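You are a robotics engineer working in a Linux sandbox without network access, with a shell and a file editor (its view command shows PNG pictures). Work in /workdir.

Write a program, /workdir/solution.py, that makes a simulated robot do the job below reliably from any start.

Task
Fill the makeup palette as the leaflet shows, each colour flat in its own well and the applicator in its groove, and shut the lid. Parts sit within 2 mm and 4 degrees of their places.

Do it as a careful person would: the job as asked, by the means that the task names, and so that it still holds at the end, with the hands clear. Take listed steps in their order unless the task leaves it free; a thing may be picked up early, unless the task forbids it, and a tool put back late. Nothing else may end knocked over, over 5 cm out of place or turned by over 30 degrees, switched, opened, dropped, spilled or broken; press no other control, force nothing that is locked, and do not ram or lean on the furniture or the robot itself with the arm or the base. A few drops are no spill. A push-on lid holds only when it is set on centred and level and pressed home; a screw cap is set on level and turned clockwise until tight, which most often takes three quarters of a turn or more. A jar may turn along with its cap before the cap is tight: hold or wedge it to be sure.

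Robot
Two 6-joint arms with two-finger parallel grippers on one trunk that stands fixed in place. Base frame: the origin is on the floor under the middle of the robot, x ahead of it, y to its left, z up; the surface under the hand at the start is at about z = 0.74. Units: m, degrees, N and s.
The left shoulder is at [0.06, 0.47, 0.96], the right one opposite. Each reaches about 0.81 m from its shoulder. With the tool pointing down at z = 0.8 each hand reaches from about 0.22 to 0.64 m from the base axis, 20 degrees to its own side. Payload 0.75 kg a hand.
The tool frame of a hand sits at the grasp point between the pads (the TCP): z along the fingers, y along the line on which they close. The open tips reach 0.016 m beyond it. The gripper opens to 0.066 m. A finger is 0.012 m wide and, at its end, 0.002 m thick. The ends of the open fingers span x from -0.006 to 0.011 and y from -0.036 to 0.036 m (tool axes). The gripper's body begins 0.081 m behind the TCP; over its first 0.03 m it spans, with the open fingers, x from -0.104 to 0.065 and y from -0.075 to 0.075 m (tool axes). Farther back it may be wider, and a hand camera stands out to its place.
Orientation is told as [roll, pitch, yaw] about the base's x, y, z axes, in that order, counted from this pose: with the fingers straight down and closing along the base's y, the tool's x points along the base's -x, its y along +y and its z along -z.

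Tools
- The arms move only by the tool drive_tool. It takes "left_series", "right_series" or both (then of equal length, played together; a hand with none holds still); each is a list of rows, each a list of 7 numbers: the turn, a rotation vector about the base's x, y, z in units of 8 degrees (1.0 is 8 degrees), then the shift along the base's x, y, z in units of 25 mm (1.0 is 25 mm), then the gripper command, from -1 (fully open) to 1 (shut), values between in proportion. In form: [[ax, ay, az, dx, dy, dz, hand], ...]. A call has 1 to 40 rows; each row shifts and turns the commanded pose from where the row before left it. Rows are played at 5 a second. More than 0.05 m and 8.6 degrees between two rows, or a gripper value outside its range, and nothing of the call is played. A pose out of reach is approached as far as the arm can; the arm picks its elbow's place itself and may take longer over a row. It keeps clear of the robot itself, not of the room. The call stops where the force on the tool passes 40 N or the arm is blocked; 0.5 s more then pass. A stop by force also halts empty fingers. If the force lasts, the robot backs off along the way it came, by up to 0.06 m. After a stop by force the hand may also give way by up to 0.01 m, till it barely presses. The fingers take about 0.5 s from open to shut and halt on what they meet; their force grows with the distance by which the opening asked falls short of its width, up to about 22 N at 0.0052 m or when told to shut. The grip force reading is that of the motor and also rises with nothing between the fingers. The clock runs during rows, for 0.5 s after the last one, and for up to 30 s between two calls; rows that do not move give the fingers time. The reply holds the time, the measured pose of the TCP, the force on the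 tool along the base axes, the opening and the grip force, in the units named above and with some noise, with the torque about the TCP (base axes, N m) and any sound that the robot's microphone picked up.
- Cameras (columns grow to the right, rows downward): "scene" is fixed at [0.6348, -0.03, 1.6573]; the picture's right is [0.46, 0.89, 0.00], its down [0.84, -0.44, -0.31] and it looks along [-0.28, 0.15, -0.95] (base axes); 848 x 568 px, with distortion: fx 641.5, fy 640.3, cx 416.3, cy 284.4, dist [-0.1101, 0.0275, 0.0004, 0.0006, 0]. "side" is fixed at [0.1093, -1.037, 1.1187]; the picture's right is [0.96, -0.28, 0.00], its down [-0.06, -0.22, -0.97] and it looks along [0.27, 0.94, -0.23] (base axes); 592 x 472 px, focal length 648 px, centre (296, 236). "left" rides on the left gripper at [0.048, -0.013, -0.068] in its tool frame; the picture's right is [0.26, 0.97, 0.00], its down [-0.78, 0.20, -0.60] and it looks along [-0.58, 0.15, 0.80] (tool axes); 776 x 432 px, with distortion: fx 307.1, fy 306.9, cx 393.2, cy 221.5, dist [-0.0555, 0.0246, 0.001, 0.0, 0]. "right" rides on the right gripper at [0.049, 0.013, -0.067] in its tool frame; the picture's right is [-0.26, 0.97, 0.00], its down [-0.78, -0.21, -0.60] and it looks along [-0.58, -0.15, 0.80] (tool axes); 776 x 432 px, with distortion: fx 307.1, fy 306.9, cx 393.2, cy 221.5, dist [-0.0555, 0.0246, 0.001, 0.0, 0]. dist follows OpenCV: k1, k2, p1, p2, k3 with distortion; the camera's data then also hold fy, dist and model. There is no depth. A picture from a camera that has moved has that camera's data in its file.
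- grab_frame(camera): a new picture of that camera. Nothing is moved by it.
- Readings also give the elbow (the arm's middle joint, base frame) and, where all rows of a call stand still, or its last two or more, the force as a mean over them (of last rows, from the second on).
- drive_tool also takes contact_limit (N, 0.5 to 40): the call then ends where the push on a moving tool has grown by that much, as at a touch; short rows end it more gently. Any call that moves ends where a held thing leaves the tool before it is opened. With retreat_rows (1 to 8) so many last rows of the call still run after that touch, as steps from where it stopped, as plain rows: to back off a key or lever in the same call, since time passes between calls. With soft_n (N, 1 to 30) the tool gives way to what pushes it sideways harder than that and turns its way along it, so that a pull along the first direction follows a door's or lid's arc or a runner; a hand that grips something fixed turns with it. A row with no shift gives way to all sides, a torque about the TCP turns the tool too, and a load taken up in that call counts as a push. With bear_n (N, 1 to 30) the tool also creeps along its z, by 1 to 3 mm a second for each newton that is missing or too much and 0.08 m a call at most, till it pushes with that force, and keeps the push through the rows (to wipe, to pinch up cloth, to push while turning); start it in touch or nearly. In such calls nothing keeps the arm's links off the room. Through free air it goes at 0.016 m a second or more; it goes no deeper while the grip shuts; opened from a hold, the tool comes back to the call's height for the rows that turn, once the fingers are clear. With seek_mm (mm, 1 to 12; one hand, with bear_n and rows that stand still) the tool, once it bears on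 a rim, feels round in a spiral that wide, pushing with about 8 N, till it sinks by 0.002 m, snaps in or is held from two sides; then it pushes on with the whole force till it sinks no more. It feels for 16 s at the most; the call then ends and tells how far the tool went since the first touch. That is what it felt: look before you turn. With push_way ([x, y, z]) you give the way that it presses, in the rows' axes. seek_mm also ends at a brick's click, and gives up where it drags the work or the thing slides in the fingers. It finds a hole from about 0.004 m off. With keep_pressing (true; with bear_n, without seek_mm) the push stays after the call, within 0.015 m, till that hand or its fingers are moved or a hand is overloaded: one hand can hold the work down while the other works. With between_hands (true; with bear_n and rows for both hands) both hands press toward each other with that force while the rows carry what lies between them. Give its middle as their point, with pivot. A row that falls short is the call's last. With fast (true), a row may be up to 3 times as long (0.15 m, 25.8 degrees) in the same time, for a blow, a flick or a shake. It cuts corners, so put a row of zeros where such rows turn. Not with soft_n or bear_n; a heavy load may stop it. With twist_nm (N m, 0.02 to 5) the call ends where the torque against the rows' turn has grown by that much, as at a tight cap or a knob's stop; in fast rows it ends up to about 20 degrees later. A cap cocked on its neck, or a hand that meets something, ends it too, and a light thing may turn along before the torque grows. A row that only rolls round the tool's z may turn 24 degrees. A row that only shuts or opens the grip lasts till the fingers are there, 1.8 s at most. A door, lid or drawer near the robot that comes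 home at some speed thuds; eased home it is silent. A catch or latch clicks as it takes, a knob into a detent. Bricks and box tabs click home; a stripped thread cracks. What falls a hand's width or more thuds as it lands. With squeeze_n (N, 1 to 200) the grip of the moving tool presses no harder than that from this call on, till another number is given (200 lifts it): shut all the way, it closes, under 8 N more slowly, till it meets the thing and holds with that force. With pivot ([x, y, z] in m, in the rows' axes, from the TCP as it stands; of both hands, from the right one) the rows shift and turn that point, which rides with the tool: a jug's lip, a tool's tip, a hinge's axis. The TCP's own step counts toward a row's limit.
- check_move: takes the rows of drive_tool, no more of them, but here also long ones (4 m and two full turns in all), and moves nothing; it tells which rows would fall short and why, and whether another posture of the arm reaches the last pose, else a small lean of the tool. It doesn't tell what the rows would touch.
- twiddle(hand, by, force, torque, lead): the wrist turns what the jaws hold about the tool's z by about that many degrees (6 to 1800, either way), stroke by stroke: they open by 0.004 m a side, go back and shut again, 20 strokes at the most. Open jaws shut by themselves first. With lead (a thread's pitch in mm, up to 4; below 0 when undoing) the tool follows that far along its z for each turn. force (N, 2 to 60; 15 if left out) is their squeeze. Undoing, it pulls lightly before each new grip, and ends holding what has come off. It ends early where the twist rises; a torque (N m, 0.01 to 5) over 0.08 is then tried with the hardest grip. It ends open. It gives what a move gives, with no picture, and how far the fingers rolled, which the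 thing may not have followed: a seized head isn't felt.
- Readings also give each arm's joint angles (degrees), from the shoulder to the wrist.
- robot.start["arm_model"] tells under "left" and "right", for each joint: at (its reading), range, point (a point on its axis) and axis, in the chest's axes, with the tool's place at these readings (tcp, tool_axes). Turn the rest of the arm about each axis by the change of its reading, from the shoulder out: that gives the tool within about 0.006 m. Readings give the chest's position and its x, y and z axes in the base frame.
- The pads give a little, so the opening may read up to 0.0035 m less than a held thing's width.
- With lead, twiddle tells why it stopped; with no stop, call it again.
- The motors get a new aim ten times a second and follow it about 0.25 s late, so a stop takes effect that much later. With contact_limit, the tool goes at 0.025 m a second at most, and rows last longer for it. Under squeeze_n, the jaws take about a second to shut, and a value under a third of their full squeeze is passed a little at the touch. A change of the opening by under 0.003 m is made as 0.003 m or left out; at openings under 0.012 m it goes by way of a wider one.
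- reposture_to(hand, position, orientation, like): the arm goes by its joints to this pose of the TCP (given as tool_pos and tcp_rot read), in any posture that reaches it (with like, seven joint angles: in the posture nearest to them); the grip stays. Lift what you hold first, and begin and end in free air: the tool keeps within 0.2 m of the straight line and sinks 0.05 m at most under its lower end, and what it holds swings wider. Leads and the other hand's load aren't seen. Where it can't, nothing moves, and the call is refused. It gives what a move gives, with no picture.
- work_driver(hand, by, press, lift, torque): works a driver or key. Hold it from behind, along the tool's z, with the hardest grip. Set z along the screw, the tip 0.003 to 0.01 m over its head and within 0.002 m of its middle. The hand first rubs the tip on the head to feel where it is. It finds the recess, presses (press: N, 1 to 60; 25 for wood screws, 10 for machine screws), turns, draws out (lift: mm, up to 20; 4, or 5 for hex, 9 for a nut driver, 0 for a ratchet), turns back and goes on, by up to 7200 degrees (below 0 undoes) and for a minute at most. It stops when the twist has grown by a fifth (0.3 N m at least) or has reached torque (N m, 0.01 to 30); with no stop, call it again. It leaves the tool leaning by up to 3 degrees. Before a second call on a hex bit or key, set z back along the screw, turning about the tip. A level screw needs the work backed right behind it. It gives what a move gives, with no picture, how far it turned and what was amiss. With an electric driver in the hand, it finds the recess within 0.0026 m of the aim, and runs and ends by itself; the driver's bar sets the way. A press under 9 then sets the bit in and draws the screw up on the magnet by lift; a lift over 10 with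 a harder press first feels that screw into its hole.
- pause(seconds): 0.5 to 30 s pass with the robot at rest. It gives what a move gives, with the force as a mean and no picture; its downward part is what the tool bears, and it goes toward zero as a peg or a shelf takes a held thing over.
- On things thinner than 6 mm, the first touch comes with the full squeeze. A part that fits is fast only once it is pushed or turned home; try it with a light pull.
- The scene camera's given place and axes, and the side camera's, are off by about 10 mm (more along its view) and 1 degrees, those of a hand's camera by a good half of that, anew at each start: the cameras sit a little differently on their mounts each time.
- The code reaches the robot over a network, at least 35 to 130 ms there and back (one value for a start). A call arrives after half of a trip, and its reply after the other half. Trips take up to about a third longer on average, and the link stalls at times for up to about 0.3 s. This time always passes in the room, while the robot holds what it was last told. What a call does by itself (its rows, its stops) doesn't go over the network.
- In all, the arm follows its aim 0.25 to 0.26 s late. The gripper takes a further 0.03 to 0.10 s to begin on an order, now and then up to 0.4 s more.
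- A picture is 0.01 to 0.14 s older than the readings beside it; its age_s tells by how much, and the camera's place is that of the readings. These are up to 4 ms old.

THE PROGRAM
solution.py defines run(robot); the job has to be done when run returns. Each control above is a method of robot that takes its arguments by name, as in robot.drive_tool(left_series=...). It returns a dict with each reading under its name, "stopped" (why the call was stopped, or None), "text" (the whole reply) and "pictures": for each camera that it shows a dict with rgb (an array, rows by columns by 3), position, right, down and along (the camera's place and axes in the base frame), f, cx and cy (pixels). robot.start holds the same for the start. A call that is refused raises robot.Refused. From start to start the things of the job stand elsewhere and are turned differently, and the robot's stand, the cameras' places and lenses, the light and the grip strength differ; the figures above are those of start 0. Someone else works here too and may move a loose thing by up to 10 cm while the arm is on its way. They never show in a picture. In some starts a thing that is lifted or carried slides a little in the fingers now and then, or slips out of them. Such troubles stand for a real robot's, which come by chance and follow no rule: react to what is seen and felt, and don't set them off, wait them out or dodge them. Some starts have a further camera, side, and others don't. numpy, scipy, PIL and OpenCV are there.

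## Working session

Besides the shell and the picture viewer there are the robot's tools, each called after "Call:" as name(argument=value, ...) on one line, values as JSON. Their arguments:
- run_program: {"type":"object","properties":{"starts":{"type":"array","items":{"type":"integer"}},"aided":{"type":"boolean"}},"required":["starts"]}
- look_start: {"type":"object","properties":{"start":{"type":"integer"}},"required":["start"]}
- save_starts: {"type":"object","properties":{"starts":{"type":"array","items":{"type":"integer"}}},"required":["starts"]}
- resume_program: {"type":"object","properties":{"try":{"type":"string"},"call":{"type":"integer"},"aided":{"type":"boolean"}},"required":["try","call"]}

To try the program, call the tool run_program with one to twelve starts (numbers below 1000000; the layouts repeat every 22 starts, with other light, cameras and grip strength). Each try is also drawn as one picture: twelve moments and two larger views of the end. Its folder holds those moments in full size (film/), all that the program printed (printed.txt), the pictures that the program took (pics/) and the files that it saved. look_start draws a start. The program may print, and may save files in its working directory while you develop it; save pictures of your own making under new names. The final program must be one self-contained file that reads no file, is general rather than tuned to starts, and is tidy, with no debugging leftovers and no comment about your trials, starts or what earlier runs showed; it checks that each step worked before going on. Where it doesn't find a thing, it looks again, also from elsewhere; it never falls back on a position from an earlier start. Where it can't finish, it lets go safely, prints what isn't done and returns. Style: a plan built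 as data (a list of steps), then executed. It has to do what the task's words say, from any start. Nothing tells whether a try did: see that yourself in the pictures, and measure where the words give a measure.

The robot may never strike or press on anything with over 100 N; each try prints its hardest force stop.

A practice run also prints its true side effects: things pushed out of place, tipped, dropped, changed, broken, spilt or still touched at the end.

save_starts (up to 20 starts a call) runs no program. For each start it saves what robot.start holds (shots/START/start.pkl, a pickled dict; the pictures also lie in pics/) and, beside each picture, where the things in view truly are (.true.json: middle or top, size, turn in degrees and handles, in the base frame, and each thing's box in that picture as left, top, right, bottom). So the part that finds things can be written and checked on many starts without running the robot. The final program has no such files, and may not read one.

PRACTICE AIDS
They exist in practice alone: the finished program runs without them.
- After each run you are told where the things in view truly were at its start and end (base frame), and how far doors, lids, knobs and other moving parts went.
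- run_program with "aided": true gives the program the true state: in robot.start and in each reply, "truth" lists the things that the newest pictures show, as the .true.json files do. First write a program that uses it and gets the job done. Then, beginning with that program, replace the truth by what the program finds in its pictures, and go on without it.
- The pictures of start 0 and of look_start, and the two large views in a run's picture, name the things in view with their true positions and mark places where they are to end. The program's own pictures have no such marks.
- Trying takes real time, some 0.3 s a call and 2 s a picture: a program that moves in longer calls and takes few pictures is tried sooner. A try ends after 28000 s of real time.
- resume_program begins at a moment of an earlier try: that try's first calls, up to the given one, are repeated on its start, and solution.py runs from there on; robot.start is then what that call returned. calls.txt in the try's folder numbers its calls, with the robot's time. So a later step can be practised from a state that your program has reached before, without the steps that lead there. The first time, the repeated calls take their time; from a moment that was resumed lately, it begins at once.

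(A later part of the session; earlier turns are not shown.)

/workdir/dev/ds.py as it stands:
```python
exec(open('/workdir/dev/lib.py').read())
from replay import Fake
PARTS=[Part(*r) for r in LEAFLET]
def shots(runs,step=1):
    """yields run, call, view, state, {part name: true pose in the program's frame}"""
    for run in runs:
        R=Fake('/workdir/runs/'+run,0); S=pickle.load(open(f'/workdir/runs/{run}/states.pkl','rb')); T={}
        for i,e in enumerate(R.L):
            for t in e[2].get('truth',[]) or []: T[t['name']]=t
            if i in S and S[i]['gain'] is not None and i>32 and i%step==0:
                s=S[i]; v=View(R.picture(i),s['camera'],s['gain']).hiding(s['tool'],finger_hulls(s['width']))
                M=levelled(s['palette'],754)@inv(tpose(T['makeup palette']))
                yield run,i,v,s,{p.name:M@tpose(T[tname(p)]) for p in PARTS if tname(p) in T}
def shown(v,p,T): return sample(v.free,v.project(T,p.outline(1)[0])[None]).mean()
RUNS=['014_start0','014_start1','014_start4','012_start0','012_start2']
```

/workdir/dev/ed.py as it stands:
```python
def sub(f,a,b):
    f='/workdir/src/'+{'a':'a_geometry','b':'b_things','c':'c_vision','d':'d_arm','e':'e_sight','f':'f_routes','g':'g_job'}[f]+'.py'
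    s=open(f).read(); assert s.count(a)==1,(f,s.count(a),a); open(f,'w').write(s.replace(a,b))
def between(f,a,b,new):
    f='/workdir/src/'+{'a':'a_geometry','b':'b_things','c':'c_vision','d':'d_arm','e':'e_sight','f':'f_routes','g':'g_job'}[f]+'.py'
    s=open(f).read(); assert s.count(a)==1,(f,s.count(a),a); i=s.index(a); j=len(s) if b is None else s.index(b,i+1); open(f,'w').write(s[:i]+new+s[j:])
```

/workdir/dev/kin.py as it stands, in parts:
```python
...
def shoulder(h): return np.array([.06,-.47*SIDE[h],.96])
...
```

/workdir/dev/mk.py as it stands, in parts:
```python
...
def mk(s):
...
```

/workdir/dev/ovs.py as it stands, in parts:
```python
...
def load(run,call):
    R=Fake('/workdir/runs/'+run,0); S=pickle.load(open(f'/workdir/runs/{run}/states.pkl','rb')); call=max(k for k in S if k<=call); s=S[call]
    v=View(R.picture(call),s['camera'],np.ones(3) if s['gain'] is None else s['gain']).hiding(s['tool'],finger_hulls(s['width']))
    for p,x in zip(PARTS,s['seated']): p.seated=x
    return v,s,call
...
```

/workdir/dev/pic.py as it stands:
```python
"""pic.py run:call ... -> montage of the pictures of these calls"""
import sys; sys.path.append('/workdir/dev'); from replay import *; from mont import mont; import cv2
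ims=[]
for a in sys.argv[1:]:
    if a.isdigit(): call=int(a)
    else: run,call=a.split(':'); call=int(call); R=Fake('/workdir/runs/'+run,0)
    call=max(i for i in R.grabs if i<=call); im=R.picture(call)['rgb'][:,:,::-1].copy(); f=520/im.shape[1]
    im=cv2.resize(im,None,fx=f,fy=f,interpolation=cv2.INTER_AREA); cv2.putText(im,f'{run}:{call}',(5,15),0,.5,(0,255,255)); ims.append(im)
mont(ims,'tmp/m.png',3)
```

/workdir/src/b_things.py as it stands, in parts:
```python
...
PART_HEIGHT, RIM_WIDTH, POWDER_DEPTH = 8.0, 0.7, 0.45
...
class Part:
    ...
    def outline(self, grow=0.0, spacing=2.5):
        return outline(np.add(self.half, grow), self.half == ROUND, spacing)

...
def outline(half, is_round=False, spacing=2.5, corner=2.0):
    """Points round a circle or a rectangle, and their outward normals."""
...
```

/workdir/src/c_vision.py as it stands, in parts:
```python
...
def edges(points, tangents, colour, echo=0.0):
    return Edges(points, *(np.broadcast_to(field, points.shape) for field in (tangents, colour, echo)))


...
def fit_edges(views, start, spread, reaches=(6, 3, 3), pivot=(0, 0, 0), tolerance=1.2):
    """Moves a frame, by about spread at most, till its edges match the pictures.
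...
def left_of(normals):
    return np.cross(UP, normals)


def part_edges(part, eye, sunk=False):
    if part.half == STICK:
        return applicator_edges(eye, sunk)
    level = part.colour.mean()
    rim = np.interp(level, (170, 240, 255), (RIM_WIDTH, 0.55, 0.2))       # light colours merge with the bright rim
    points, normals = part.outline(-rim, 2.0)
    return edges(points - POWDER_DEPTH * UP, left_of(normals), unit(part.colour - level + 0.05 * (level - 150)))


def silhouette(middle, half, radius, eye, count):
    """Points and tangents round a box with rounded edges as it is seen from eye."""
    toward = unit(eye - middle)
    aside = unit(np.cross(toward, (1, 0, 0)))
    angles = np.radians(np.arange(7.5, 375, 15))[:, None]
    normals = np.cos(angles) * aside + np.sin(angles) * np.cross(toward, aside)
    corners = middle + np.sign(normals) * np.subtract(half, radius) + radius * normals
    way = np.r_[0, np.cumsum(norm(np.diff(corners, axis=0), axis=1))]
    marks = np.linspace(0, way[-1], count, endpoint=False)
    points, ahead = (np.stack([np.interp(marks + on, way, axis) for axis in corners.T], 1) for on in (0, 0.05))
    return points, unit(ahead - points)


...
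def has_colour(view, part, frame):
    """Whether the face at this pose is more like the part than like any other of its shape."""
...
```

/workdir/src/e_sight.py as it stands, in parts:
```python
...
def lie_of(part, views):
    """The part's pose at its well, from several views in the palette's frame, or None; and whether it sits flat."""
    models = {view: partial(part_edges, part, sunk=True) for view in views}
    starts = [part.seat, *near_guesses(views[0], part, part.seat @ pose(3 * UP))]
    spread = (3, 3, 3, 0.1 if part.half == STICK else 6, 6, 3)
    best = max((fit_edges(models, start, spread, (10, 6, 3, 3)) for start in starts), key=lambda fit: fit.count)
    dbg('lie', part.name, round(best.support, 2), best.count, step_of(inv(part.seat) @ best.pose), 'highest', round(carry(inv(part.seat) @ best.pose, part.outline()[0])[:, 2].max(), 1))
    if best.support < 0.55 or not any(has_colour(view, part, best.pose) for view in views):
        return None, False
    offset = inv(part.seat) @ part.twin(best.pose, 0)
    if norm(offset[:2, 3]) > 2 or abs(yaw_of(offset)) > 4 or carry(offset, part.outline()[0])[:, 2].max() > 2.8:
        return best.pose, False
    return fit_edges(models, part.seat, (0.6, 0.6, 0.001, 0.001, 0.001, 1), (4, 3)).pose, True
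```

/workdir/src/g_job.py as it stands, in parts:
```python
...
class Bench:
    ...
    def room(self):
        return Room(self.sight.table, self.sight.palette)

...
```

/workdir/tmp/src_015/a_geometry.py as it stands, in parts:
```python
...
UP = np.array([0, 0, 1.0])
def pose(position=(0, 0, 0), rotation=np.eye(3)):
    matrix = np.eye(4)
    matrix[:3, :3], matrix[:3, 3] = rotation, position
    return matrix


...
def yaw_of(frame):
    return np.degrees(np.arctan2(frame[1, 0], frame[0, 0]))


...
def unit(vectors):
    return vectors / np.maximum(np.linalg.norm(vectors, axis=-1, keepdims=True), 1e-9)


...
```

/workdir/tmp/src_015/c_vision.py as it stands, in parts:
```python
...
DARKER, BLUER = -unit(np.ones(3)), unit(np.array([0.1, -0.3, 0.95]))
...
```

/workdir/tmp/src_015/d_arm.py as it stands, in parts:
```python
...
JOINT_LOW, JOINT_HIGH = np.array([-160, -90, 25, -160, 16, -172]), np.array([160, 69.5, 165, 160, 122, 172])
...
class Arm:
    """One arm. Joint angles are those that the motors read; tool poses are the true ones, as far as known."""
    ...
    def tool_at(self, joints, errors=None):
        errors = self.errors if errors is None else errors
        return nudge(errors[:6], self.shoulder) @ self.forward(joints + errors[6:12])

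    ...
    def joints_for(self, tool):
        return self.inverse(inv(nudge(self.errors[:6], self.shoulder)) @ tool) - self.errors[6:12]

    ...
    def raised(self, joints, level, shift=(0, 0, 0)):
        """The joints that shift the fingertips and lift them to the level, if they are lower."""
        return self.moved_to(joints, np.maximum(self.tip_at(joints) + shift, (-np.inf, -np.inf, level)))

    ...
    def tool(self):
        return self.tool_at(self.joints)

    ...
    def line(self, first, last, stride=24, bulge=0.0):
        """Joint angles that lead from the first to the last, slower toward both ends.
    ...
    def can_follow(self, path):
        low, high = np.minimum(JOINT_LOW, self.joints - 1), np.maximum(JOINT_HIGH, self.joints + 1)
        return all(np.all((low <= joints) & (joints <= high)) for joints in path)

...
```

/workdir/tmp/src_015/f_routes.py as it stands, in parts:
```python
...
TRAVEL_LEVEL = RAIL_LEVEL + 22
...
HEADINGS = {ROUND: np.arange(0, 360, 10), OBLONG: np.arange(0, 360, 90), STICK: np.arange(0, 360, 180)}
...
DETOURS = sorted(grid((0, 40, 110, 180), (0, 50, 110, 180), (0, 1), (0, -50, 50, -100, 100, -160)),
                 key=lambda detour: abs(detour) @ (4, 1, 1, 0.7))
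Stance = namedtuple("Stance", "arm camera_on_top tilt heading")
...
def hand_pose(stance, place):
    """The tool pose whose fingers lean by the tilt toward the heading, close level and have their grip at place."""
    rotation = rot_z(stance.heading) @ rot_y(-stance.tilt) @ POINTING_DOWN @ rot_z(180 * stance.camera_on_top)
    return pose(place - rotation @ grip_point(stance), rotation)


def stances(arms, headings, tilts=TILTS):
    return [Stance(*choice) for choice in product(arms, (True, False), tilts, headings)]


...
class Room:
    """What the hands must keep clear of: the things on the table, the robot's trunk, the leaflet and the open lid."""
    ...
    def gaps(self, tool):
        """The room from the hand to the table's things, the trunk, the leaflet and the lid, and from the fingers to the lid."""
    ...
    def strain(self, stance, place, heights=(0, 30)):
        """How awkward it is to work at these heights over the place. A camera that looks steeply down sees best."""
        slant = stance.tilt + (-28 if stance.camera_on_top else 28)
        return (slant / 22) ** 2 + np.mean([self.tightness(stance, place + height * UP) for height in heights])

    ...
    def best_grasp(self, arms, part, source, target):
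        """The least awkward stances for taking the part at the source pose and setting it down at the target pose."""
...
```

```bash
cd /workdir; sed -i 's/\[:, 2\].max() > 2.8:/[:, 2].max() > 2.3:/' src/e_sight.py; grep -v TEXT runs/015_start15/debug.txt | grep -E 'shift|pinch|MISHAP|grasp' | cut -c1-170; python3 dev/pic.py 015_start15:34 44 60 68 74 92
```

```text
[39] shift [-7.78 39.24  0.05 -0.   -0.   -0.  ] [492.03   8.19] 5.9 [58.  26.  -3.5] left (True, 34, 180)
[54] pinch [ 0.82  0.13 -0.12] 8.4
[68] shifted [ 10.1  -12.06   0.31   0.24  -0.19   3.89]
[68] MISHAP Mishap("the palette didn't come along")
[68] shift [-2.55 19.84 -0.05  0.    0.   -0.  ] [485.82  15.75] 0.1 [ 58.  -10.   -3.5] left (True, 26, 180)
[85] pinch [-1.28  0.32 -0.03] 8.4
[99] shifted [  6.97 -10.3    0.06   0.01   0.3    2.95]
[100] grasp white left [  1.  34. 280.] [  1.  34. 260.] 0.7 [290. 140. 748.]
[136] grasp white right [ 1. 34. 80.] [  1.  34. 126.] 7.9 [447.88 -43.1  757.58]
[142] MISHAP Mishap('the white is not where it was')
[147] grasp white right [ 1. 34. 80.] [  1.  34. 126.] 9.9 [447.88 -43.1  757.58]
[153] MISHAP Mishap('the white is not where it was')
[158] grasp white right [ 1. 34. 80.] [  1.  34. 126.] 11.0 [447.88 -43.1  757.58]
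[197] grasp yellow left [  1.  40. 240.] [  1.  40. 246.] 5.8 [452.2   -6.56 757.5 ]
[237] grasp orange left [  1.  34. 260.] [  1.  34. 236.] 4.9 [454.56  30.11 757.08]
[275] grasp red left [  1.  34. 250.] [  1.  34. 266.] 3.1 [487.18 -45.03 756.92]
[353] MISHAP Mishap("the red doesn't go into its well")
[372] grasp red left [  1.  34. 209.] [  1.  34. 266.] 3.8 [486.89 -45.42 757.36]
[447] MISHAP Mishap("the red doesn't go into its well")
[463] grasp red left [  1.  34. 289.] [  1.  34. 266.] 4.2 [486.77 -45.24 757.01]
[509] MISHAP Mishap('the left arm was stopped: stopped in row 3 (left hand): the force on the tool passed its limit at 40 N (the readings are from after the stop); the co
[526] grasp red left [  1.  40. 249.] [  1.  40. 266.] 4.8 [487.08 -45.55 756.83]
[561] grasp purple left [  1.  26. 270.] [  1.  26. 266.] 1.2 [489.49  -9.14 757.4 ]
[609] grasp blue left [  1.  26. 250.] [  1.  26. 256.] 0.6 [491.3   26.83 757.26]
[660] grasp green left [  1.  34. 270.] [  1.  34. 286.] 2.2 [522.7  -47.09 757.28]
[736] MISHAP Mishap("the green doesn't go into its well")
[752] grasp green left [  1.  40. 230.] [  1.  40. 286.] 2.4 [522.45 -47.16 757.18]
[844] MISHAP Mishap("the green doesn't lie flat in its well")
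[855] grasp green right [  1.  26. 436.] [ 1. 26. 70.] 0.5 [ 530. -320.  748.]
[892] grasp green right [ 1. 26. 70.] [  1.  26. 436.] 0.2 [522.27 -47.53 757.13]
[932] grasp brown left [  1.  34. 300.] [  1.  34. 287.] 0.9 [526.33 -11.62 757.54]
[972] grasp black left [  1.  26. 290.] [  1.  26. 297.] 0.4 [528.24  24.81 757.36]
[1016] grasp highlighter right [ 1. 34. 93.] [ 1. 34. 90.] 2.4 [290. -60. 748.]
[1050] grasp highlighter left [  1.  10. 360.] [  1.  10. 177.] 7.9 [458.97  82.52 757.07]
[1057] grasp highlighter left [  1.  10. 360.] [  1.  10. 177.] 8.4 [458.97  82.52 757.07]
[1098] grasp blusher right [ 1. 40. 96.] [ 1. 40. 90.] 7.2 [290. 200. 748.]
[1132] grasp blusher left [  1.  34. 270.] [  1.  34. 267.] 1.2 [495.07  80.29 756.68]
[1132] MISHAP Mishap('the right arm has no clear way')
[1133] grasp blusher left [  1.  34. 270.] [  1.  34. 267.] 2.3 [495.07  80.29 756.68]
[1133] MISHAP Mishap('the right arm has no clear way')
[1134] grasp blusher left [  1.  26. 270.] [  1.  26. 267.] 3.2 [495.07  80.29 756.68]
[1179] grasp bronzer right [ 1. 34. 95.] [ 1. 34. 90.] 2.5 [290. -60. 748.]
[1220] grasp bronzer left [  1.  10. 360.] [  1.  10. 357.] 6.6 [531.6   78.83 756.64]
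[1285] MISHAP Mishap("the bronzer doesn't go into its well")
[1305] grasp bronzer left [  1.  10. 359.] [  1.  10. 357.] 7.3 [531.23  79.27 756.7 ]
[1345] MISHAP Mishap('there is no better place for the palette')
[1346] MISHAP Mishap('there is no better place for the palette')
[1347] MISHAP Mishap('there is no better place for the palette')
[1348] MISHAP Mishap('there is no better place for the palette')
[1349] MISHAP Mishap('there is no better place for the palette')
[1350] MISHAP Mishap('there is no better place for the palette')
[1365] MISHAP Mishap('there is no better place for the palette')
[1380] MISHAP Mishap('there is no better place for the palette')
[1395] MISHAP Mishap('there is no better place for the palette')
[1410] MISHAP Mishap('there is no better place for the palette')
[1425] MISHAP Mishap('there is no better place for the palette')
[1440] MISHAP Mishap('there is no better place for the palette')
```

View /workdir/tmp/m.png

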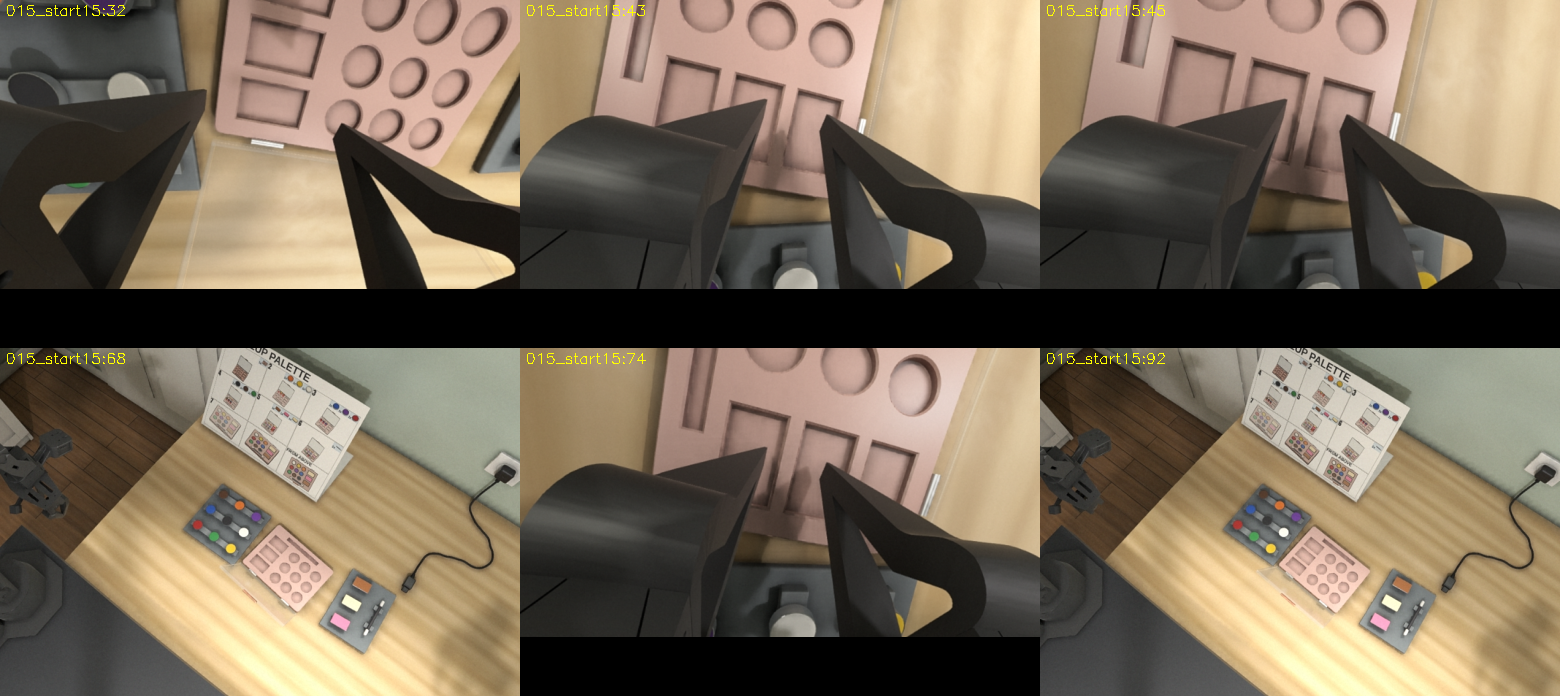

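```bash
cd /workdir; tail -n +1 dev/w7.py dev/w5.py | cut -c1-260
```

```text
==> dev/w7.py <==
exec(open('/workdir/dev/mk.py').read())
job,W=mk(15); rim=outline(PALETTE_HALF,spacing=8)[0]
print(W[:3,3],yaw_of(W),[(p.name,p.pose[:2,3].round()) for p in job.parts if p.pose is not None])
for dyaw in (0,12,-12,24):
  for dx in (0,-40,-60,-80,-100,-120,-140):
    o=[]
    for dy in (-20,0,20):
        move=np.array([dx,dy,0,0,0,dyaw],float); way=[nudge(sh*move,W[:3,3])@W for sh in np.linspace(.2,1,5)]; g=way[-1]; room=Room(job.sight.table,g)
        gap=min(job.sight.table.gap(carry(f,rim)) for f in way)
        hard=[p.name[:3] for p in job.parts if not room.is_easy(job.arms,p,g@p.seat)]+['S'+p.name[:3] for p in job.parts if p.pose is not None and not room.is_easy(job.arms,p,p.pose)]
        o.append('%4.0f %-22s %4.1f'%(gap,','.join(hard),min(99,job.best_pinch(g)[0])))
    print(dyaw,dx,' | '.join(o))

==> dev/w5.py <==
exec(open('/workdir/dev/x1.py').read().split("if __name__")[0])
def mk(s):
    arms,parts,W,view,found,tr=setup(s); job=Job(arms[0].robot)
    for p,q in zip(job.parts,parts): p.pose=q.pose
    job.sight.palette=W; job.sight.palette_is_sure=True
    job.table=Table(view,W,np.median([p.pose[0,3] for p in parts if p.pose is not None])+55)
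    n=int((np.min([p.pose[0,3] for p in parts if p.pose is not None])-45-70)/4)
    job.table.gaps[:n]=np.clip(4*(np.arange(201)[:n]-45),0,50)[:,None]
    job.survey=lambda:None
    return job,W
if __name__=='__main__':
  for s in range(22):
    job,W=mk(s); VERBOSE=1; print(s,W[:2,3],end=' '); st,al=job.best_hook(); way=hook_way(W,st,al,(113,80,40))
    print('    n=%.2f'%(hand_pose(st,UP)[:3,2]@lid_frame(W,113)[:3,2]),way[1],job.room.gaps(hand_pose(st,way[1])),st.arm.joints_for(hand_pose(st,way[1])).round())
```

```bash
cd /workdir; cat dev/mk.py; cat > dev/b1.py <<'EOF'
exec(open('/workdir/dev/mk.py').read())
for s in map(int,sys.argv[1:] or range(22)):
    job,W=mk(s); room=job.room; o=[]
    for p in job.parts:
        f=W@p.seat; o.append(min(room.strain(st,f[:3,3]) for st in stances(job.arms,yaw_of(f)+HEADINGS[p.half])))
    g=[room.best_grasp(job.arms,p,p.pose,W@p.seat).strain if p.pose is not None else np.nan for p in job.parts]
    print(f'{s:2} ({W[0,3]:4.0f},{W[1,3]:4.0f}) {yaw_of(W):5.0f} seat',*[f'{min(x,99):4.1f}' for x in o],'| direct',*[f'{min(x,99):3.0f}' for x in g],flush=True)
EOF
time python3 dev/b1.py
```

```text
exec(open('/workdir/dev/x1.py').read().split("if __name__")[0])
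def mk(s):
    arms,parts,W,view,found,tr=setup(s); job=Job(arms[0].robot)
    for p,q in zip(job.parts,parts): p.pose=q.pose
    job.sight.palette=W; job.sight.palette_is_sure=True
    job.sight.table=Table(view,W,np.median([p.pose[0,3] for p in parts if p.pose is not None])+55)
    n=int((np.min([p.pose[0,3] for p in parts if p.pose is not None])-45-70)/4)
    x=70+4.*np.arange(n); job.sight.table.gaps[:n]=np.clip(np.minimum(x-245,70+4*n+15-x),0,200)[:,None]
    job.survey=lambda:None
    return job,W
 0 ( 456,  -7)   -91 seat  0.2  0.2  0.3  0.0  0.0  0.0  0.0  0.0  0.0  0.2  0.0  0.0  0.0 | direct   1   1   1   0   0   0   0   0   0   1   0   0   1
 1 ( 510, -95)   -82 seat  0.4  0.2  0.2  0.0  0.0  0.0  0.0  0.0  0.0  0.2  0.0  0.0  0.0 | direct   3   1  99   1   1  99   0   1   3   1   0   0   1
 2 ( 454,   9)   -97 seat  0.2  0.2  0.3  0.0  0.0  0.0  0.0  0.0  0.0  0.2  0.0  0.0  0.0 | direct   1   1   1   0   0   0   0   0   0   1   0   0   2
 3 ( 505, -55)   -95 seat  0.8  0.7  0.3  0.0  0.0  0.0  0.0  0.0  0.0  0.2  0.0  0.0  0.0 | direct   2   2  99   1   1   2   0   0   1   1   0   0   2
 4 ( 478,-125)  -171 seat  1.9  0.7  0.3  0.0  0.0  0.0  0.0  0.0  0.0  0.2  0.0  0.0  0.0 | direct   3   2   4   1   1   3   1   3   1  99   3   1   2
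 5 ( 485, -51)   -95 seat  0.5  0.6  0.2  0.0  0.0  0.0  0.0  0.0  0.0  0.2  0.0  0.0  0.0 | direct   1   2   4   0   0   1   0   0   1   1   0   1   2
 6 ( 463, -99)   -97 seat  0.3  0.2  0.2  0.0  0.0  0.0  0.0  0.0  0.0  0.2  0.0  0.0  0.0 | direct   1   1  99   1   1   2   0   0   1   2   0   0   1
 7 ( 501, -92)   -97 seat  0.8  0.3  0.2  0.0  0.0  0.0  0.0  0.0  0.0  0.2  0.0  0.0  0.0 | direct   2   1  99   1   2   6   0   1   2   1   0   0   2
 8 ( 503,  41)   -97 seat  0.2  0.2  0.3  0.0  0.0  0.0  0.0  0.0  0.0  1.1  0.1  0.0  0.0 | direct   1   1   1   0   0   0   0   0   0   2   0   0   4
 9 ( 490, -46)   -87 seat  0.5  0.5  0.2  0.0  0.0  0.0  0.0  0.0  0.0  0.2  0.0  0.0  0.0 | direct   1   2   4   0   0   1   0   0   1   1   0   0   1
10 ( 453, -34)   175 seat  3.2  1.3  0.7  0.3  0.0  0.0  0.1  0.0  0.0  0.2  0.0  0.0  0.0 | direct   7   3   1   2   1   1   1   0   0  99   3   3   3
11 ( 509,  -5)   -96 seat  0.2  0.6  1.0  0.0  0.0  0.0  0.0  0.0  0.0  0.2  0.0  0.0  0.0 | direct   1   2   2   0   0   1   0   0   0   1   0   0   2
12 ( 461,  33)   -89 seat  0.2  0.2  0.2  0.0  0.0  0.0  0.0  0.0  0.0  0.2  0.0  0.0  0.0 | direct   1   1   1   0   0   0   0   0   0   1   0   0   1
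13 ( 490, -38)   -96 seat  0.3  0.8  0.3  0.0  0.0  0.0  0.0  0.0  0.0  0.2  0.0  0.0  0.0 | direct   1   2   3   0   0   1   0   0   0   1   0   0   2
14 ( 511,  -9)   -94 seat  0.3  0.7  0.9  0.0  0.0  0.0  0.0  0.0  0.0  0.2  0.0  0.0  0.0 | direct   1   2   3   0   0   1   0   0   0   1   0   0   2
15 ( 538,   7)    79 seat  2.8  3.2  3.7  0.0  0.2  1.2  0.0  0.1  0.6 99.0  0.6  6.5 99.0 | direct  99  99  99  99  99  21  99  27   2  99  99  99  99
16 ( 447,-112)   -93 seat  0.2  0.2  0.2  0.0  0.0  0.0  0.0  0.0  0.0  0.2  0.0  0.0  0.0 | direct   1   1  99   1   1   3   0   1   1   2   0   0   0
17 ( 437,-100)  -104 seat  0.3  0.2  0.2  0.0  0.0  0.0  0.0  0.0  0.0  0.2  0.0  0.0  0.2 | direct   1   1   5   1   0   2   0   0   1   2   0   1   1
18 ( 444,-162)   -88 seat  0.2  0.2  0.2  0.0  0.0  0.0  0.0  0.0  0.0  0.4  0.1  0.0  0.0 | direct   1   1   5   1   2  99   1   2   1   2   0   0   0
19 ( 497,  45)   -85 seat  0.2  0.2  0.4  0.0  0.0  0.0  0.0  0.0  0.0  0.8  0.1  0.0  0.0 | direct   1   1   1   0   0   0   0   0   0   2   1   1   5
20 ( 486,-111)   -91 seat  0.2  0.2  0.2  0.0  0.0  0.0  0.0  0.0  0.0  0.2  0.0  0.0  0.0 | direct   2   1  99   1   2  99   0   1   2   1   0   0   1
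21 ( 441, -38)   -94 seat  0.2  0.3  0.2  0.0  0.0  0.0  0.0  0.0  0.0  0.2  0.0  0.0  0.0 | direct   1   1   2   0   0   1   0   0   0   1   0   0   1
real	2m32.433s
user	2m30.585s
sys	0m0.609s
```

```bash
cd /workdir; awk -F'[][]' '$2>=1120 && $2<=1140' runs/015_start15/debug.txt | grep -v TEXT | grep -vE '^  .*(sink|palette fit)' | cut -c1-200; cat dev/z2.py | cut -c1-220; python3 dev/pic.py 015_start15:140 142 151 153 1131 1138
```

```text
  [1126] press 1.25
  [1127] press 1.29
  [1128] press 1.61
[1130] set down [ 0.45 -0.14  0.75] 1.3
[1132] grasp blusher left [  1.  34. 270.] [  1.  34. 267.] 1.2 [495.07  80.29 756.68]
[1132] MISHAP Mishap('the right arm has no clear way')
[1133] grasp blusher left [  1.  34. 270.] [  1.  34. 267.] 2.3 [495.07  80.29 756.68]
[1133] MISHAP Mishap('the right arm has no clear way')
[1134] grasp blusher left [  1.  26. 270.] [  1.  26. 267.] 3.2 [495.07  80.29 756.68]
  [1139] part blusher 1.0 found [-0.39  0.98  0.82] lean 0.1 residual [-0.02 -0.11  0.69  0.5   0.28  0.03] z 748.0
exec(open('/workdir/dev/lib.py').read())
run,call,h=sys.argv[1],int(sys.argv[2]),sys.argv[3]
L=pickle.load(open(f'/workdir/runs/{run}/log.pkl','rb'))
class Rb: start=L[0][2]
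a=Arm(Rb,h); C=None
for i,(n,k,d) in enumerate(L[:call+1]):
    if n=='reposture_to' and k['hand']==h: C=pose(np.array(k['position'])*1000,Rotation.from_euler('xyz',k['orientation'],degrees=True).as_matrix()@POINTING_DOWN)
    for j,r in enumerate(k.get(h+'_series',[])):
        C=pose(C[:3,3]+25*np.array(r[3:6]),turned(8*np.array(r[:3]))@C[:3,:3])
        if i>=call-1 and j%3==0: print(i,j,a.inverse(C),C[:3,3])
    if i>=call-1: print('read',d.get(h+'_joint angles'),d.get(h+'_tool_pos'),d.get(h+'_ft_force'))
```

View /workdir/tmp/m.png

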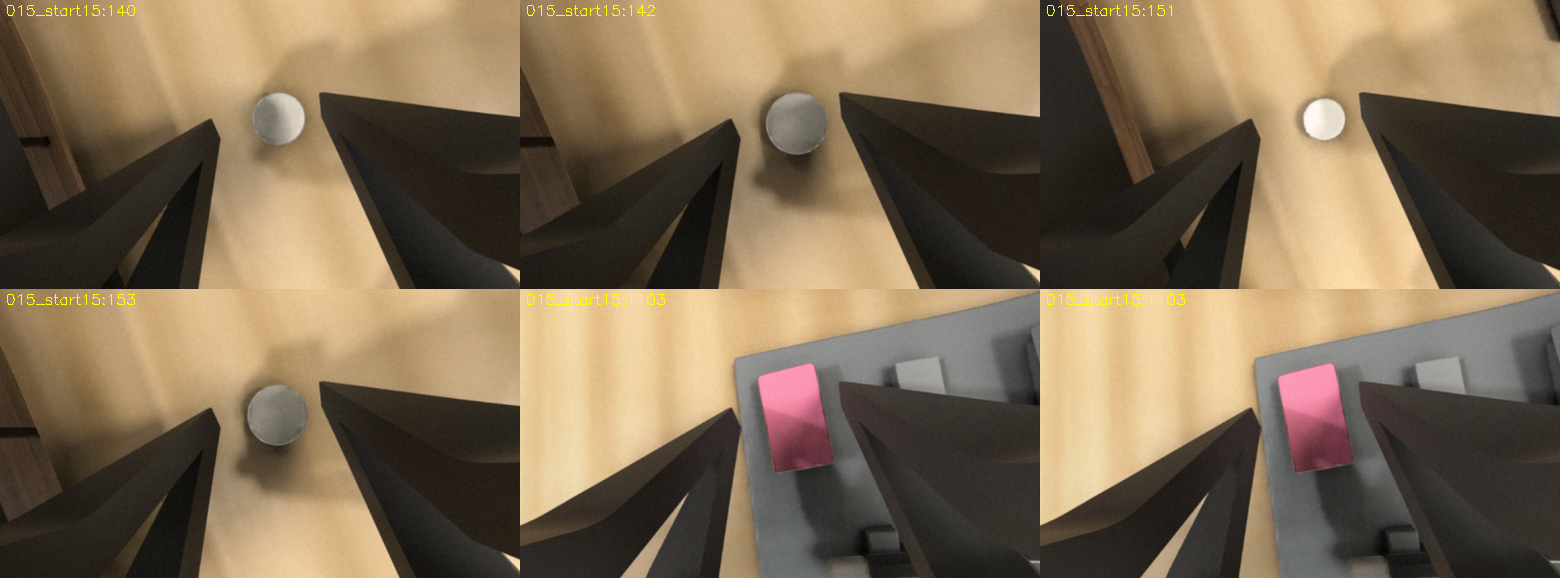

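```bash
cd /workdir; cat > dev/a9.py <<'EOF'
exec(open('/workdir/dev/ds.py').read())
import collections
data=[]
for run,i,v,s,T in shots(['015_start15','015_start0','015_start4','014_start15','014_start1'],1):
    for p in (PARTS[0],PARTS[9]):
        if p.name in T and norm((v.pose-T[p.name])[:3,3])<150 and shown(v,p,T[p.name])>.8:
            lvl=int(round(T[p.name][2,3]))
            if lvl in (748,757,764) and (lvl==748 or i%3==0): v.free=np.float32(v.free); data.append((run,i,p,lvl,v,T[p.name]))
orig=part_edges
for mix in (0,.5,1,1.5,2.5):
    def part_edges(part,eye,sunk=False):
        e=orig(part,eye,sunk)
        return e._replace(colours=unit(e.colours+mix*np.array([-.6,0,.8]))) if part.name=='white' else e
    r=collections.defaultdict(list)
    for run,i,p,lvl,v,t in data:
        if p.name!='white' and mix: continue
        f=fit_edges({v:partial(part_edges,p)},t,(15,15,12,.3,.3,8),(10,6,3,3),tolerance=1.0)
        r[p.name,lvl].append((f.support,f.pose[2,3]-lvl,has_colour(v,p,f.pose)))
    for k,x in sorted(r.items()):
        x=np.array(x); print(mix,k,len(x),'support',np.percentile(x[:,0],[0,10,50]),'dz',np.percentile(x[:,1],[10,50,90]),'colour',x[:,2].mean())
EOF
time python3 dev/a9.py
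```

```text
Traceback (most recent call last):
  File "/workdir/dev/a9.py", line 4, in <module>
    for run,i,v,s,T in shots(['015_start15','015_start0','015_start4','014_start15','014_start1'],1):
                       ~~~~~^^^^^^^^^^^^^^^^^^^^^^^^^^^^^^^^^^^^^^^^^^^^^^^^^^^^^^^^^^^^^^^^^^^^^^^^
  File "<string>", line 7, in shots
FileNotFoundError: [Errno 2] No such file or directory: '/workdir/runs/014_start15/states.pkl'

real	0m10.666s
user	0m9.733s
sys	0m0.868s
```

```bash
cd /workdir; sed -i "s/'014_start15',//" dev/a9.py; time python3 dev/a9.py
```

```text
0 ('highlighter', 748) 4 support [0.97 0.97 0.98] dz [-0.61  0.01  0.6 ] colour 1.0
0 ('highlighter', 757) 6 support [1. 1. 1.] dz [0.1  0.59 1.14] colour 1.0
0 ('highlighter', 764) 13 support [0.91 0.95 1.  ] dz [-0.36  0.12  1.19] colour 1.0
0 ('white', 748) 6 support [0.75 0.76 0.85] dz [-2.05  0.8   2.06] colour 1.0
0 ('white', 757) 19 support [0.8  0.88 1.  ] dz [1.2  2.49 3.87] colour 1.0
0 ('white', 764) 21 support [0.97 1.   1.  ] dz [-0.29  1.01  2.57] colour 1.0
0.5 ('white', 748) 6 support [0.8  0.81 0.91] dz [-1.95  0.9   2.07] colour 1.0
0.5 ('white', 757) 19 support [0.82 0.89 1.  ] dz [1.3  2.5  3.88] colour 1.0
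0.5 ('white', 764) 21 support [0.97 1.   1.  ] dz [-0.23  1.    2.57] colour 1.0
1 ('white', 748) 6 support [0.82 0.85 0.93] dz [-1.87  0.97  2.11] colour 1.0
1 ('white', 757) 19 support [0.78 0.89 1.  ] dz [1.32 2.5  3.89] colour 1.0
1 ('white', 764) 21 support [0.97 1.   1.  ] dz [-0.35  1.01  2.59] colour 1.0
1.5 ('white', 748) 6 support [0.82 0.88 0.96] dz [-1.72  1.03  2.12] colour 1.0
1.5 ('white', 757) 19 support [0.82 0.9  1.  ] dz [1.44 2.53 3.92] colour 1.0
1.5 ('white', 764) 21 support [0.97 1.   1.  ] dz [-0.37  1.03  2.59] colour 1.0
2.5 ('white', 748) 6 support [0.85 0.89 0.96] dz [-1.5   1.1   2.15] colour 1.0
2.5 ('white', 757) 19 support [0.78 0.9  1.  ] dz [1.46 2.53 3.99] colour 1.0
2.5 ('white', 764) 21 support [0.97 1.   1.  ] dz [-0.36  1.02  2.58] colour 1.0
real	0m15.481s
user	0m14.441s
sys	0m1.037s
```

```bash
cd /workdir; python3 - <<'EOF'
exec(open('dev/ed.py').read())
between('c',"    rim = np.interp(level","def silhouette",'''    rim = np.interp(level, (170, 240, 255), (RIM_WIDTH, 0.55, 0.05))      # light colours merge with the bright rim
    hue = part.colour - level if level < 250 else 9 * BLUER               # white in the shade is still bluer than wood
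    points, normals = part.outline(-rim, 2.0)
    return edges(points - POWDER_DEPTH * UP, left_of(normals), unit(hue + 0.05 * (level - 150)))


''')
EOF
cat > dev/b2.py <<'EOF'
exec(open('/workdir/dev/lib.py').read())
L=pickle.load(open('/workdir/runs/015_start15/log.pkl','rb')); S=pickle.load(open('/workdir/runs/015_start15/states.pkl','rb'))
class Rb: start=L[0][2]
a=Arm(Rb,'right'); room=Room(None,S[1103]['palette'])
for c in (1130,1131,1132,1133,1134,1135,1136):
    print(c,L[c][0],len(L[c][1].get('right_series',[])),L[c][2].get('right_joint angles'),L[c][2].get('right_tool_pos'))
a.reading=L[1132][2]; goal=hand_pose(Stance(a,False,0,0),np.array([250,a.shoulder[1],980]))
print(a.joints,a.joints_for(goal),room.gaps(a.tool),room.gaps(goal))
ends=(a.joints,a.joints_for(goal))
for rise,retreat,homeward,bulge in DETOURS[:400:12]:
    backs = [(a.shoulder - tool[:3, 3] if homeward else -tool[:3, 2]) * (1, 1, 0) for tool in (a.tool, goal)]
    vias = [a.raised(end, TRAVEL_LEVEL + rise, retreat * unit(back)) for end, back in zip(ends, backs)]
    path=a.line(ends[0],vias[0])+a.line(*vias,bulge=bulge)+a.line(vias[1],ends[1]); P=np.array(path)
    print(rise,retreat,homeward,bulge,a.can_follow(path),np.min([room.gaps(a.tool_at(j)) for j in path],0),np.minimum(P-JOINT_LOW,JOINT_HIGH-P).min(0).round())
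EOF
python3 dev/b2.py
```

```text
1130 drive_tool 2 [67.6, 69.3, 0.0, 40.2, 23.4, 34.4, 142.4] [0.2873, 0.1994, 0.7583]
1131 drive_tool 4 [67.6, 69.2, 0.0, 40.2, 23.5, 34.2, 142.4] [0.2875, 0.2, 0.7586]
1132 drive_tool 14 [67.6, 64.3, 0.0, 44.2, 23.1, 34.3, 142.8] [0.2873, 0.198, 0.7909]
1133 drive_tool 4 [67.6, 63.6, 0.0, 45.3, 22.9, 34.3, 143.2] [0.2866, 0.1954, 0.7917]
1134 drive_tool 4 [67.6, 63.1, 0.0, 45.6, 22.8, 34.1, 143.3] [0.2873, 0.1956, 0.7955]
1135 drive_tool 40 [41.0, -16.8, 0.0, 128.9, 3.9, 65.8, 39.3] [0.2453, -0.2928, 0.9525]
1136 drive_tool 21 [0.9, -30.2, 0.0, 129.5, -2.8, 77.1, 2.5] [0.269, -0.4763, 1.0016]
[ 67.62  64.19  44.28  23.07  34.36 142.89] [  0.   -29.76 130.33   0.    79.43   0.  ] [40.4  39.1    inf 16.29 97.46] [286.5   32.1     inf 385.05 399.32]
0.0 0.0 0.0 0.0 True [42.3  32.1    inf  1.03 47.88] [ 92.   6.  19. 137.  18.  29.]
0.0 50.0 0.0 -50.0 True [41.35 23.69   inf  7.43 75.31] [ 92.   6.  20. 137.  18.  29.]
0.0 110.0 0.0 -50.0 True [41.14 21.74   inf  4.72 71.84] [ 92.   6.  20. 137.  18.  29.]
0.0 110.0 1.0 100.0 False [ 41.06 -99.75    inf   0.    21.13] [ 92. -15.   8. 137.  18.  29.]
0.0 110.0 0.0 -160.0 True [ 41.14 -28.28    inf   4.72  71.84] [ 87.   6.  19. 137.  18.  29.]
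0.0 180.0 1.0 -100.0 False [ 40.97 -99.98    inf  14.77  90.86] [ 81. -56.   4. 137.  18.  29.]
40.0 110.0 0.0 -50.0 True [41.48 19.77   inf  7.71 56.56] [ 92.   6.  20. 137.  18.  29.]
40.0 180.0 0.0 -50.0 True [41.19 16.54   inf  7.   56.03] [ 92.   6.  20. 137.  18.  29.]
40.0 180.0 0.0 -160.0 True [ 41.19 -54.99    inf   7.    56.03] [ 89.   6.  16. 137.  18.  29.]
110.0 50.0 0.0 -50.0 True [42.18 18.66   inf  8.61 51.12] [ 92.   6.  20. 137.  18.  29.]
110.0 110.0 0.0 -50.0 True [41.82 15.94   inf  8.61 49.34] [ 92.   6.  20. 137.  18.  29.]
110.0 180.0 0.0 -50.0 True [41.39 12.07   inf  7.9  48.65] [ 92.   6.  20. 137.  18.  29.]
110.0 180.0 0.0 -160.0 True [ 41.39 -77.      inf   7.9   48.65] [ 89.   6.  16. 137.  18.  29.]
180.0 50.0 0.0 -50.0 True [41.65 15.28   inf  8.59 56.8 ] [ 92.   6.  20. 137.  18.  29.]
180.0 110.0 0.0 -50.0 True [41.57 12.     inf  8.29 49.54] [ 92.   6.  20. 137.  18.  29.]
180.0 180.0 0.0 -50.0 True [41.42  5.08   inf  9.12 49.45] [ 92.   6.  20. 137.  18.  29.]
```

```bash
cd /workdir; python3 - <<'EOF'
import pickle,numpy as np
L=pickle.load(open('runs/015_start15/log.pkl','rb'))
for c in [*range(484,511)]:
    d=L[c][2]; print(c,L[c][0][:5],len(L[c][1].get('left_series',[])),d.get('left_joint angles'),d.get('left_tool_pos'),d.get('left_ft_force'),d.get('left_width'))
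print(L[509][2]['text'][:600])
EOF
awk -F'[][]' '$2>=484 && $2<=510' runs/015_start15/debug.txt | grep -v TEXT | grep -E 'sink|press|held|palette [01]' | cut -c1-160; python3 dev/pic.py 015_start15:486 488 506
```

```text
484 drive 6 [42.2, 69.0, 0.0, 31.8, 30.2, 57.9, 115.3] [0.5017, -0.0446, 0.7925] [-4.4, 4.2, 7.6] 0.0243
485 grab_ 0 None None None None
486 drive 3 [42.4, 69.2, 0.0, 33.8, 30.5, 57.4, 115.0] [0.4947, -0.0422, 0.7782] [0.6, -0.5, 4.9] 0.0243
487 drive 3 [42.4, 69.0, 0.0, 32.7, 30.6, 57.9, 114.9] [0.4965, -0.0448, 0.7869] [-28.2, 26.2, 10.1] 0.0243
488 drive 3 [42.4, 69.1, 0.0, 33.3, 30.4, 57.8, 115.0] [0.4949, -0.0425, 0.7812] [-10.9, 10.7, 7.7] 0.0243
489 drive 3 [42.4, 69.1, 0.0, 33.4, 30.4, 57.3, 115.0] [0.4962, -0.0433, 0.7817] [-27.8, 24.7, 9.7] 0.0243
490 drive 3 [42.4, 69.1, 0.0, 33.3, 30.4, 57.0, 115.0] [0.4975, -0.0438, 0.7818] [-6.1, 4.7, 7.8] 0.0243
491 drive 3 [42.4, 69.2, 0.0, 33.4, 30.6, 57.6, 114.8] [0.4951, -0.0432, 0.7802] [-8.6, 7.8, 9.2] 0.0243
492 drive 3 [42.4, 69.2, 0.0, 33.5, 30.6, 57.1, 114.8] [0.4966, -0.0434, 0.7807] [-9.3, 7.2, 8.3] 0.0243
493 drive 3 [42.4, 69.2, 0.0, 33.7, 30.6, 57.6, 114.8] [0.4945, -0.0423, 0.7793] [-16.8, 13.7, 10.2] 0.0243
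494 drive 3 [42.4, 69.2, 0.0, 33.8, 30.6, 57.1, 114.8] [0.4955, -0.0428, 0.7788] [-14.3, 12.9, 7.9] 0.0243
495 drive 3 [42.3, 69.2, 0.0, 33.8, 30.6, 57.1, 114.8] [0.4956, -0.0427, 0.7787] [-9.6, 9.7, 7.6] 0.0243
496 drive 3 [42.3, 69.2, 0.0, 33.8, 30.6, 57.1, 114.8] [0.4956, -0.0427, 0.7786] [-12.0, 10.6, 8.5] 0.0243
497 drive 3 [42.3, 69.2, 0.0, 33.8, 30.6, 57.1, 114.8] [0.4956, -0.0426, 0.7785] [-11.2, 10.5, 8.2] 0.0243
498 drive 3 [42.3, 69.2, 0.0, 33.8, 30.6, 57.1, 114.8] [0.4957, -0.0425, 0.7785] [-13.0, 10.4, 8.5] 0.0243
499 drive 3 [42.3, 69.2, 0.0, 33.8, 30.6, 57.1, 114.8] [0.4957, -0.0424, 0.7784] [-13.1, 10.6, 7.2] 0.0243
500 drive 3 [42.3, 69.2, 0.0, 33.8, 30.6, 57.1, 114.8] [0.4957, -0.0424, 0.7783] [-11.8, 11.0, 8.8] 0.0243
501 drive 3 [42.3, 69.2, 0.0, 33.8, 30.6, 57.1, 114.8] [0.4958, -0.0423, 0.7783] [-12.7, 11.9, 8.3] 0.0243
502 drive 3 [42.3, 69.2, 0.0, 33.8, 30.6, 57.1, 114.8] [0.496, -0.0423, 0.7784] [-13.5, 11.4, 8.0] 0.0243
503 drive 3 [42.3, 69.2, 0.0, 33.9, 30.6, 57.0, 114.8] [0.496, -0.0422, 0.7783] [-13.1, 11.2, 8.4] 0.0243
504 drive 2 [42.3, 69.2, 0.0, 33.5, 30.4, 57.7, 115.1] [0.4957, -0.0417, 0.7799] [-4.1, 2.4, 4.3] 0.0243
505 drive 3 [42.3, 69.2, 0.0, 34.1, 30.3, 57.5, 115.1] [0.4942, -0.0405, 0.7757] [6.3, -6.3, -1.4] 0.0243
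506 grab_ 0 None None None None
507 drive 3 [42.4, 69.0, 0.0, 32.7, 30.5, 57.7, 115.0] [0.4976, -0.0449, 0.7869] [-22.0, 18.1, 9.1] 0.0243
508 drive 3 [42.5, 69.1, 0.0, 33.7, 30.3, 57.3, 115.1] [0.4947, -0.0428, 0.7785] [-18.0, 17.4, 8.0] 0.0243
509 drive 3 [42.5, 69.0, 0.0, 32.9, 30.3, 57.7, 114.9] [0.496, -0.0445, 0.7853] [0.6, -0.7, 0.0] 0.0243
510 repos 0 [42.3, 69.2, 0.0, 34.2, 30.8, 57.3, 114.0] [0.4941, -0.0413, 0.776] [12.6, -11.6, -2.7] 0.0243
time_s: 1003.3
left_tool_pos: [0.496, -0.0445, 0.7853]
left_tcp_rot: [-2.9, 34.3, 83.4]
left_ft_force: [0.6, -0.7, 0.0]
left_mean force: [-29.39, 27.24, 10.22]
left_moment: [0.02, -0.06, 0.1]
left_width: 0.0243
left_grip_force: 33.3
left_joint angles: [42.5, 69.0, 0.0, 32.9, 30.3, 57.7, 114.9]
left_elbow: [0.2821, 0.266, 1.012]
right_tool_pos: [0.2643, -0.4768, 1.0025]
right_tcp_rot: [-2.5, -3.8, -1.5]
right_ft_force: [-0.5, 0.7, 0.1]
right_mean force: [-0.27, 1.17, -0.02]
right_moment: [-0.04, 0.0, -0.02]
right_width: 0.0505
right_grip_force: 0.1
right_joint angles: [0.7, -31.3, 0.0, 130.1, -
  [485] held [(1.0, 24, array([-0.02,  0.01,  0.05, -0.01, -0.04, -0.  ])), (1.0, 24, array([-0.04, -0.  ,  0.05, -0.01, -0.92, -0.  ]))]
  [485] palette 0.92 109 [-0.08 -0.08 -0.3  -0.14  0.01 -0.04]
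  [485] sink [ -6.27   1.93 -17.85] [ 0.34  0.84  0.17  0.42 -0.37 -0.41]
  [486] sink [ 1.2  -0.79 -3.7 ] [ 0.28  0.5  -0.35  0.08  0.05 -0.13]
  [487] sink [ -0.77   1.96 -12.35] [ 0.26  1.04 -0.35  0.1  -0.49 -0.07]
  [488] sink [ 0.98 -0.53 -6.68] [-0.16  1.13 -0.09  0.2  -0.45 -0.16]
  [489] sink [-0.47  0.41 -7.15] [-0.19  1.65 -1.54  0.21  0.19 -0.15]
  [490] sink [-1.84  1.03 -7.23] [-0.16  1.6  -1.26  0.15  0.5  -0.12]
  [491] sink [ 0.78  0.27 -5.7 ] [ 0.26  1.44 -0.1   0.   -0.17 -0.02]
  [492] sink [-0.88  0.58 -6.16] [-0.19  1.86 -1.4   0.1   0.44 -0.02]
  [493] sink [ 1.4  -0.63 -4.82] [-0.18  1.81 -0.97 -0.05  0.11  0.12]
  [494] sink [ 0.3  -0.05 -4.29] [-0.23  1.65 -1.45 -0.    0.57  0.03]
  [495] sink [ 0.21 -0.15 -4.19] [-0.21  1.69 -1.39 -0.01  0.57  0.05]
  [496] sink [ 0.21 -0.15 -4.09] [-0.21  1.69 -1.4  -0.01  0.58  0.05]
  [497] sink [ 0.21 -0.24 -3.99] [-0.21  1.72 -1.46 -0.03  0.61  0.08]
  [498] sink [ 0.11 -0.34 -3.99] [-0.19  1.7  -1.39 -0.03  0.6   0.1 ]
  [499] sink [ 0.14 -0.46 -3.9 ] [-0.17  1.59 -1.2  -0.06  0.41  0.09]
  [500] sink [ 0.14 -0.46 -3.8 ] [-0.17  1.69 -1.4  -0.06  0.42  0.1 ]
  [500] press 6.95
  [501] press 6.95
  [502] press 7.04
  [506] held [(1.0, 24, array([-0.49, -0.  , -0.02, -0.01, -0.04,  0.  ])), (1.0, 24, array([-0.5 , -0.  , -0.06, -0.01, -1.  , -0.  ]))]
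  [506] palette 0.91 128 [ 0.25  0.01  0.34  0.17 -0.13  0.06]
  [506] sink [ 1.79 -2.89 -0.98] [ 0.29 -0.95  0.47  0.32 -0.35 -0.37]
  [507] sink [ -1.89   1.89 -12.1 ] [ 0.31  0.96  0.13  0.11 -0.5  -0.23]
  [508] sink [ 1.15 -0.46 -3.73] [ 0.2   0.93  0.16  0.33 -0.1  -0.31]
```

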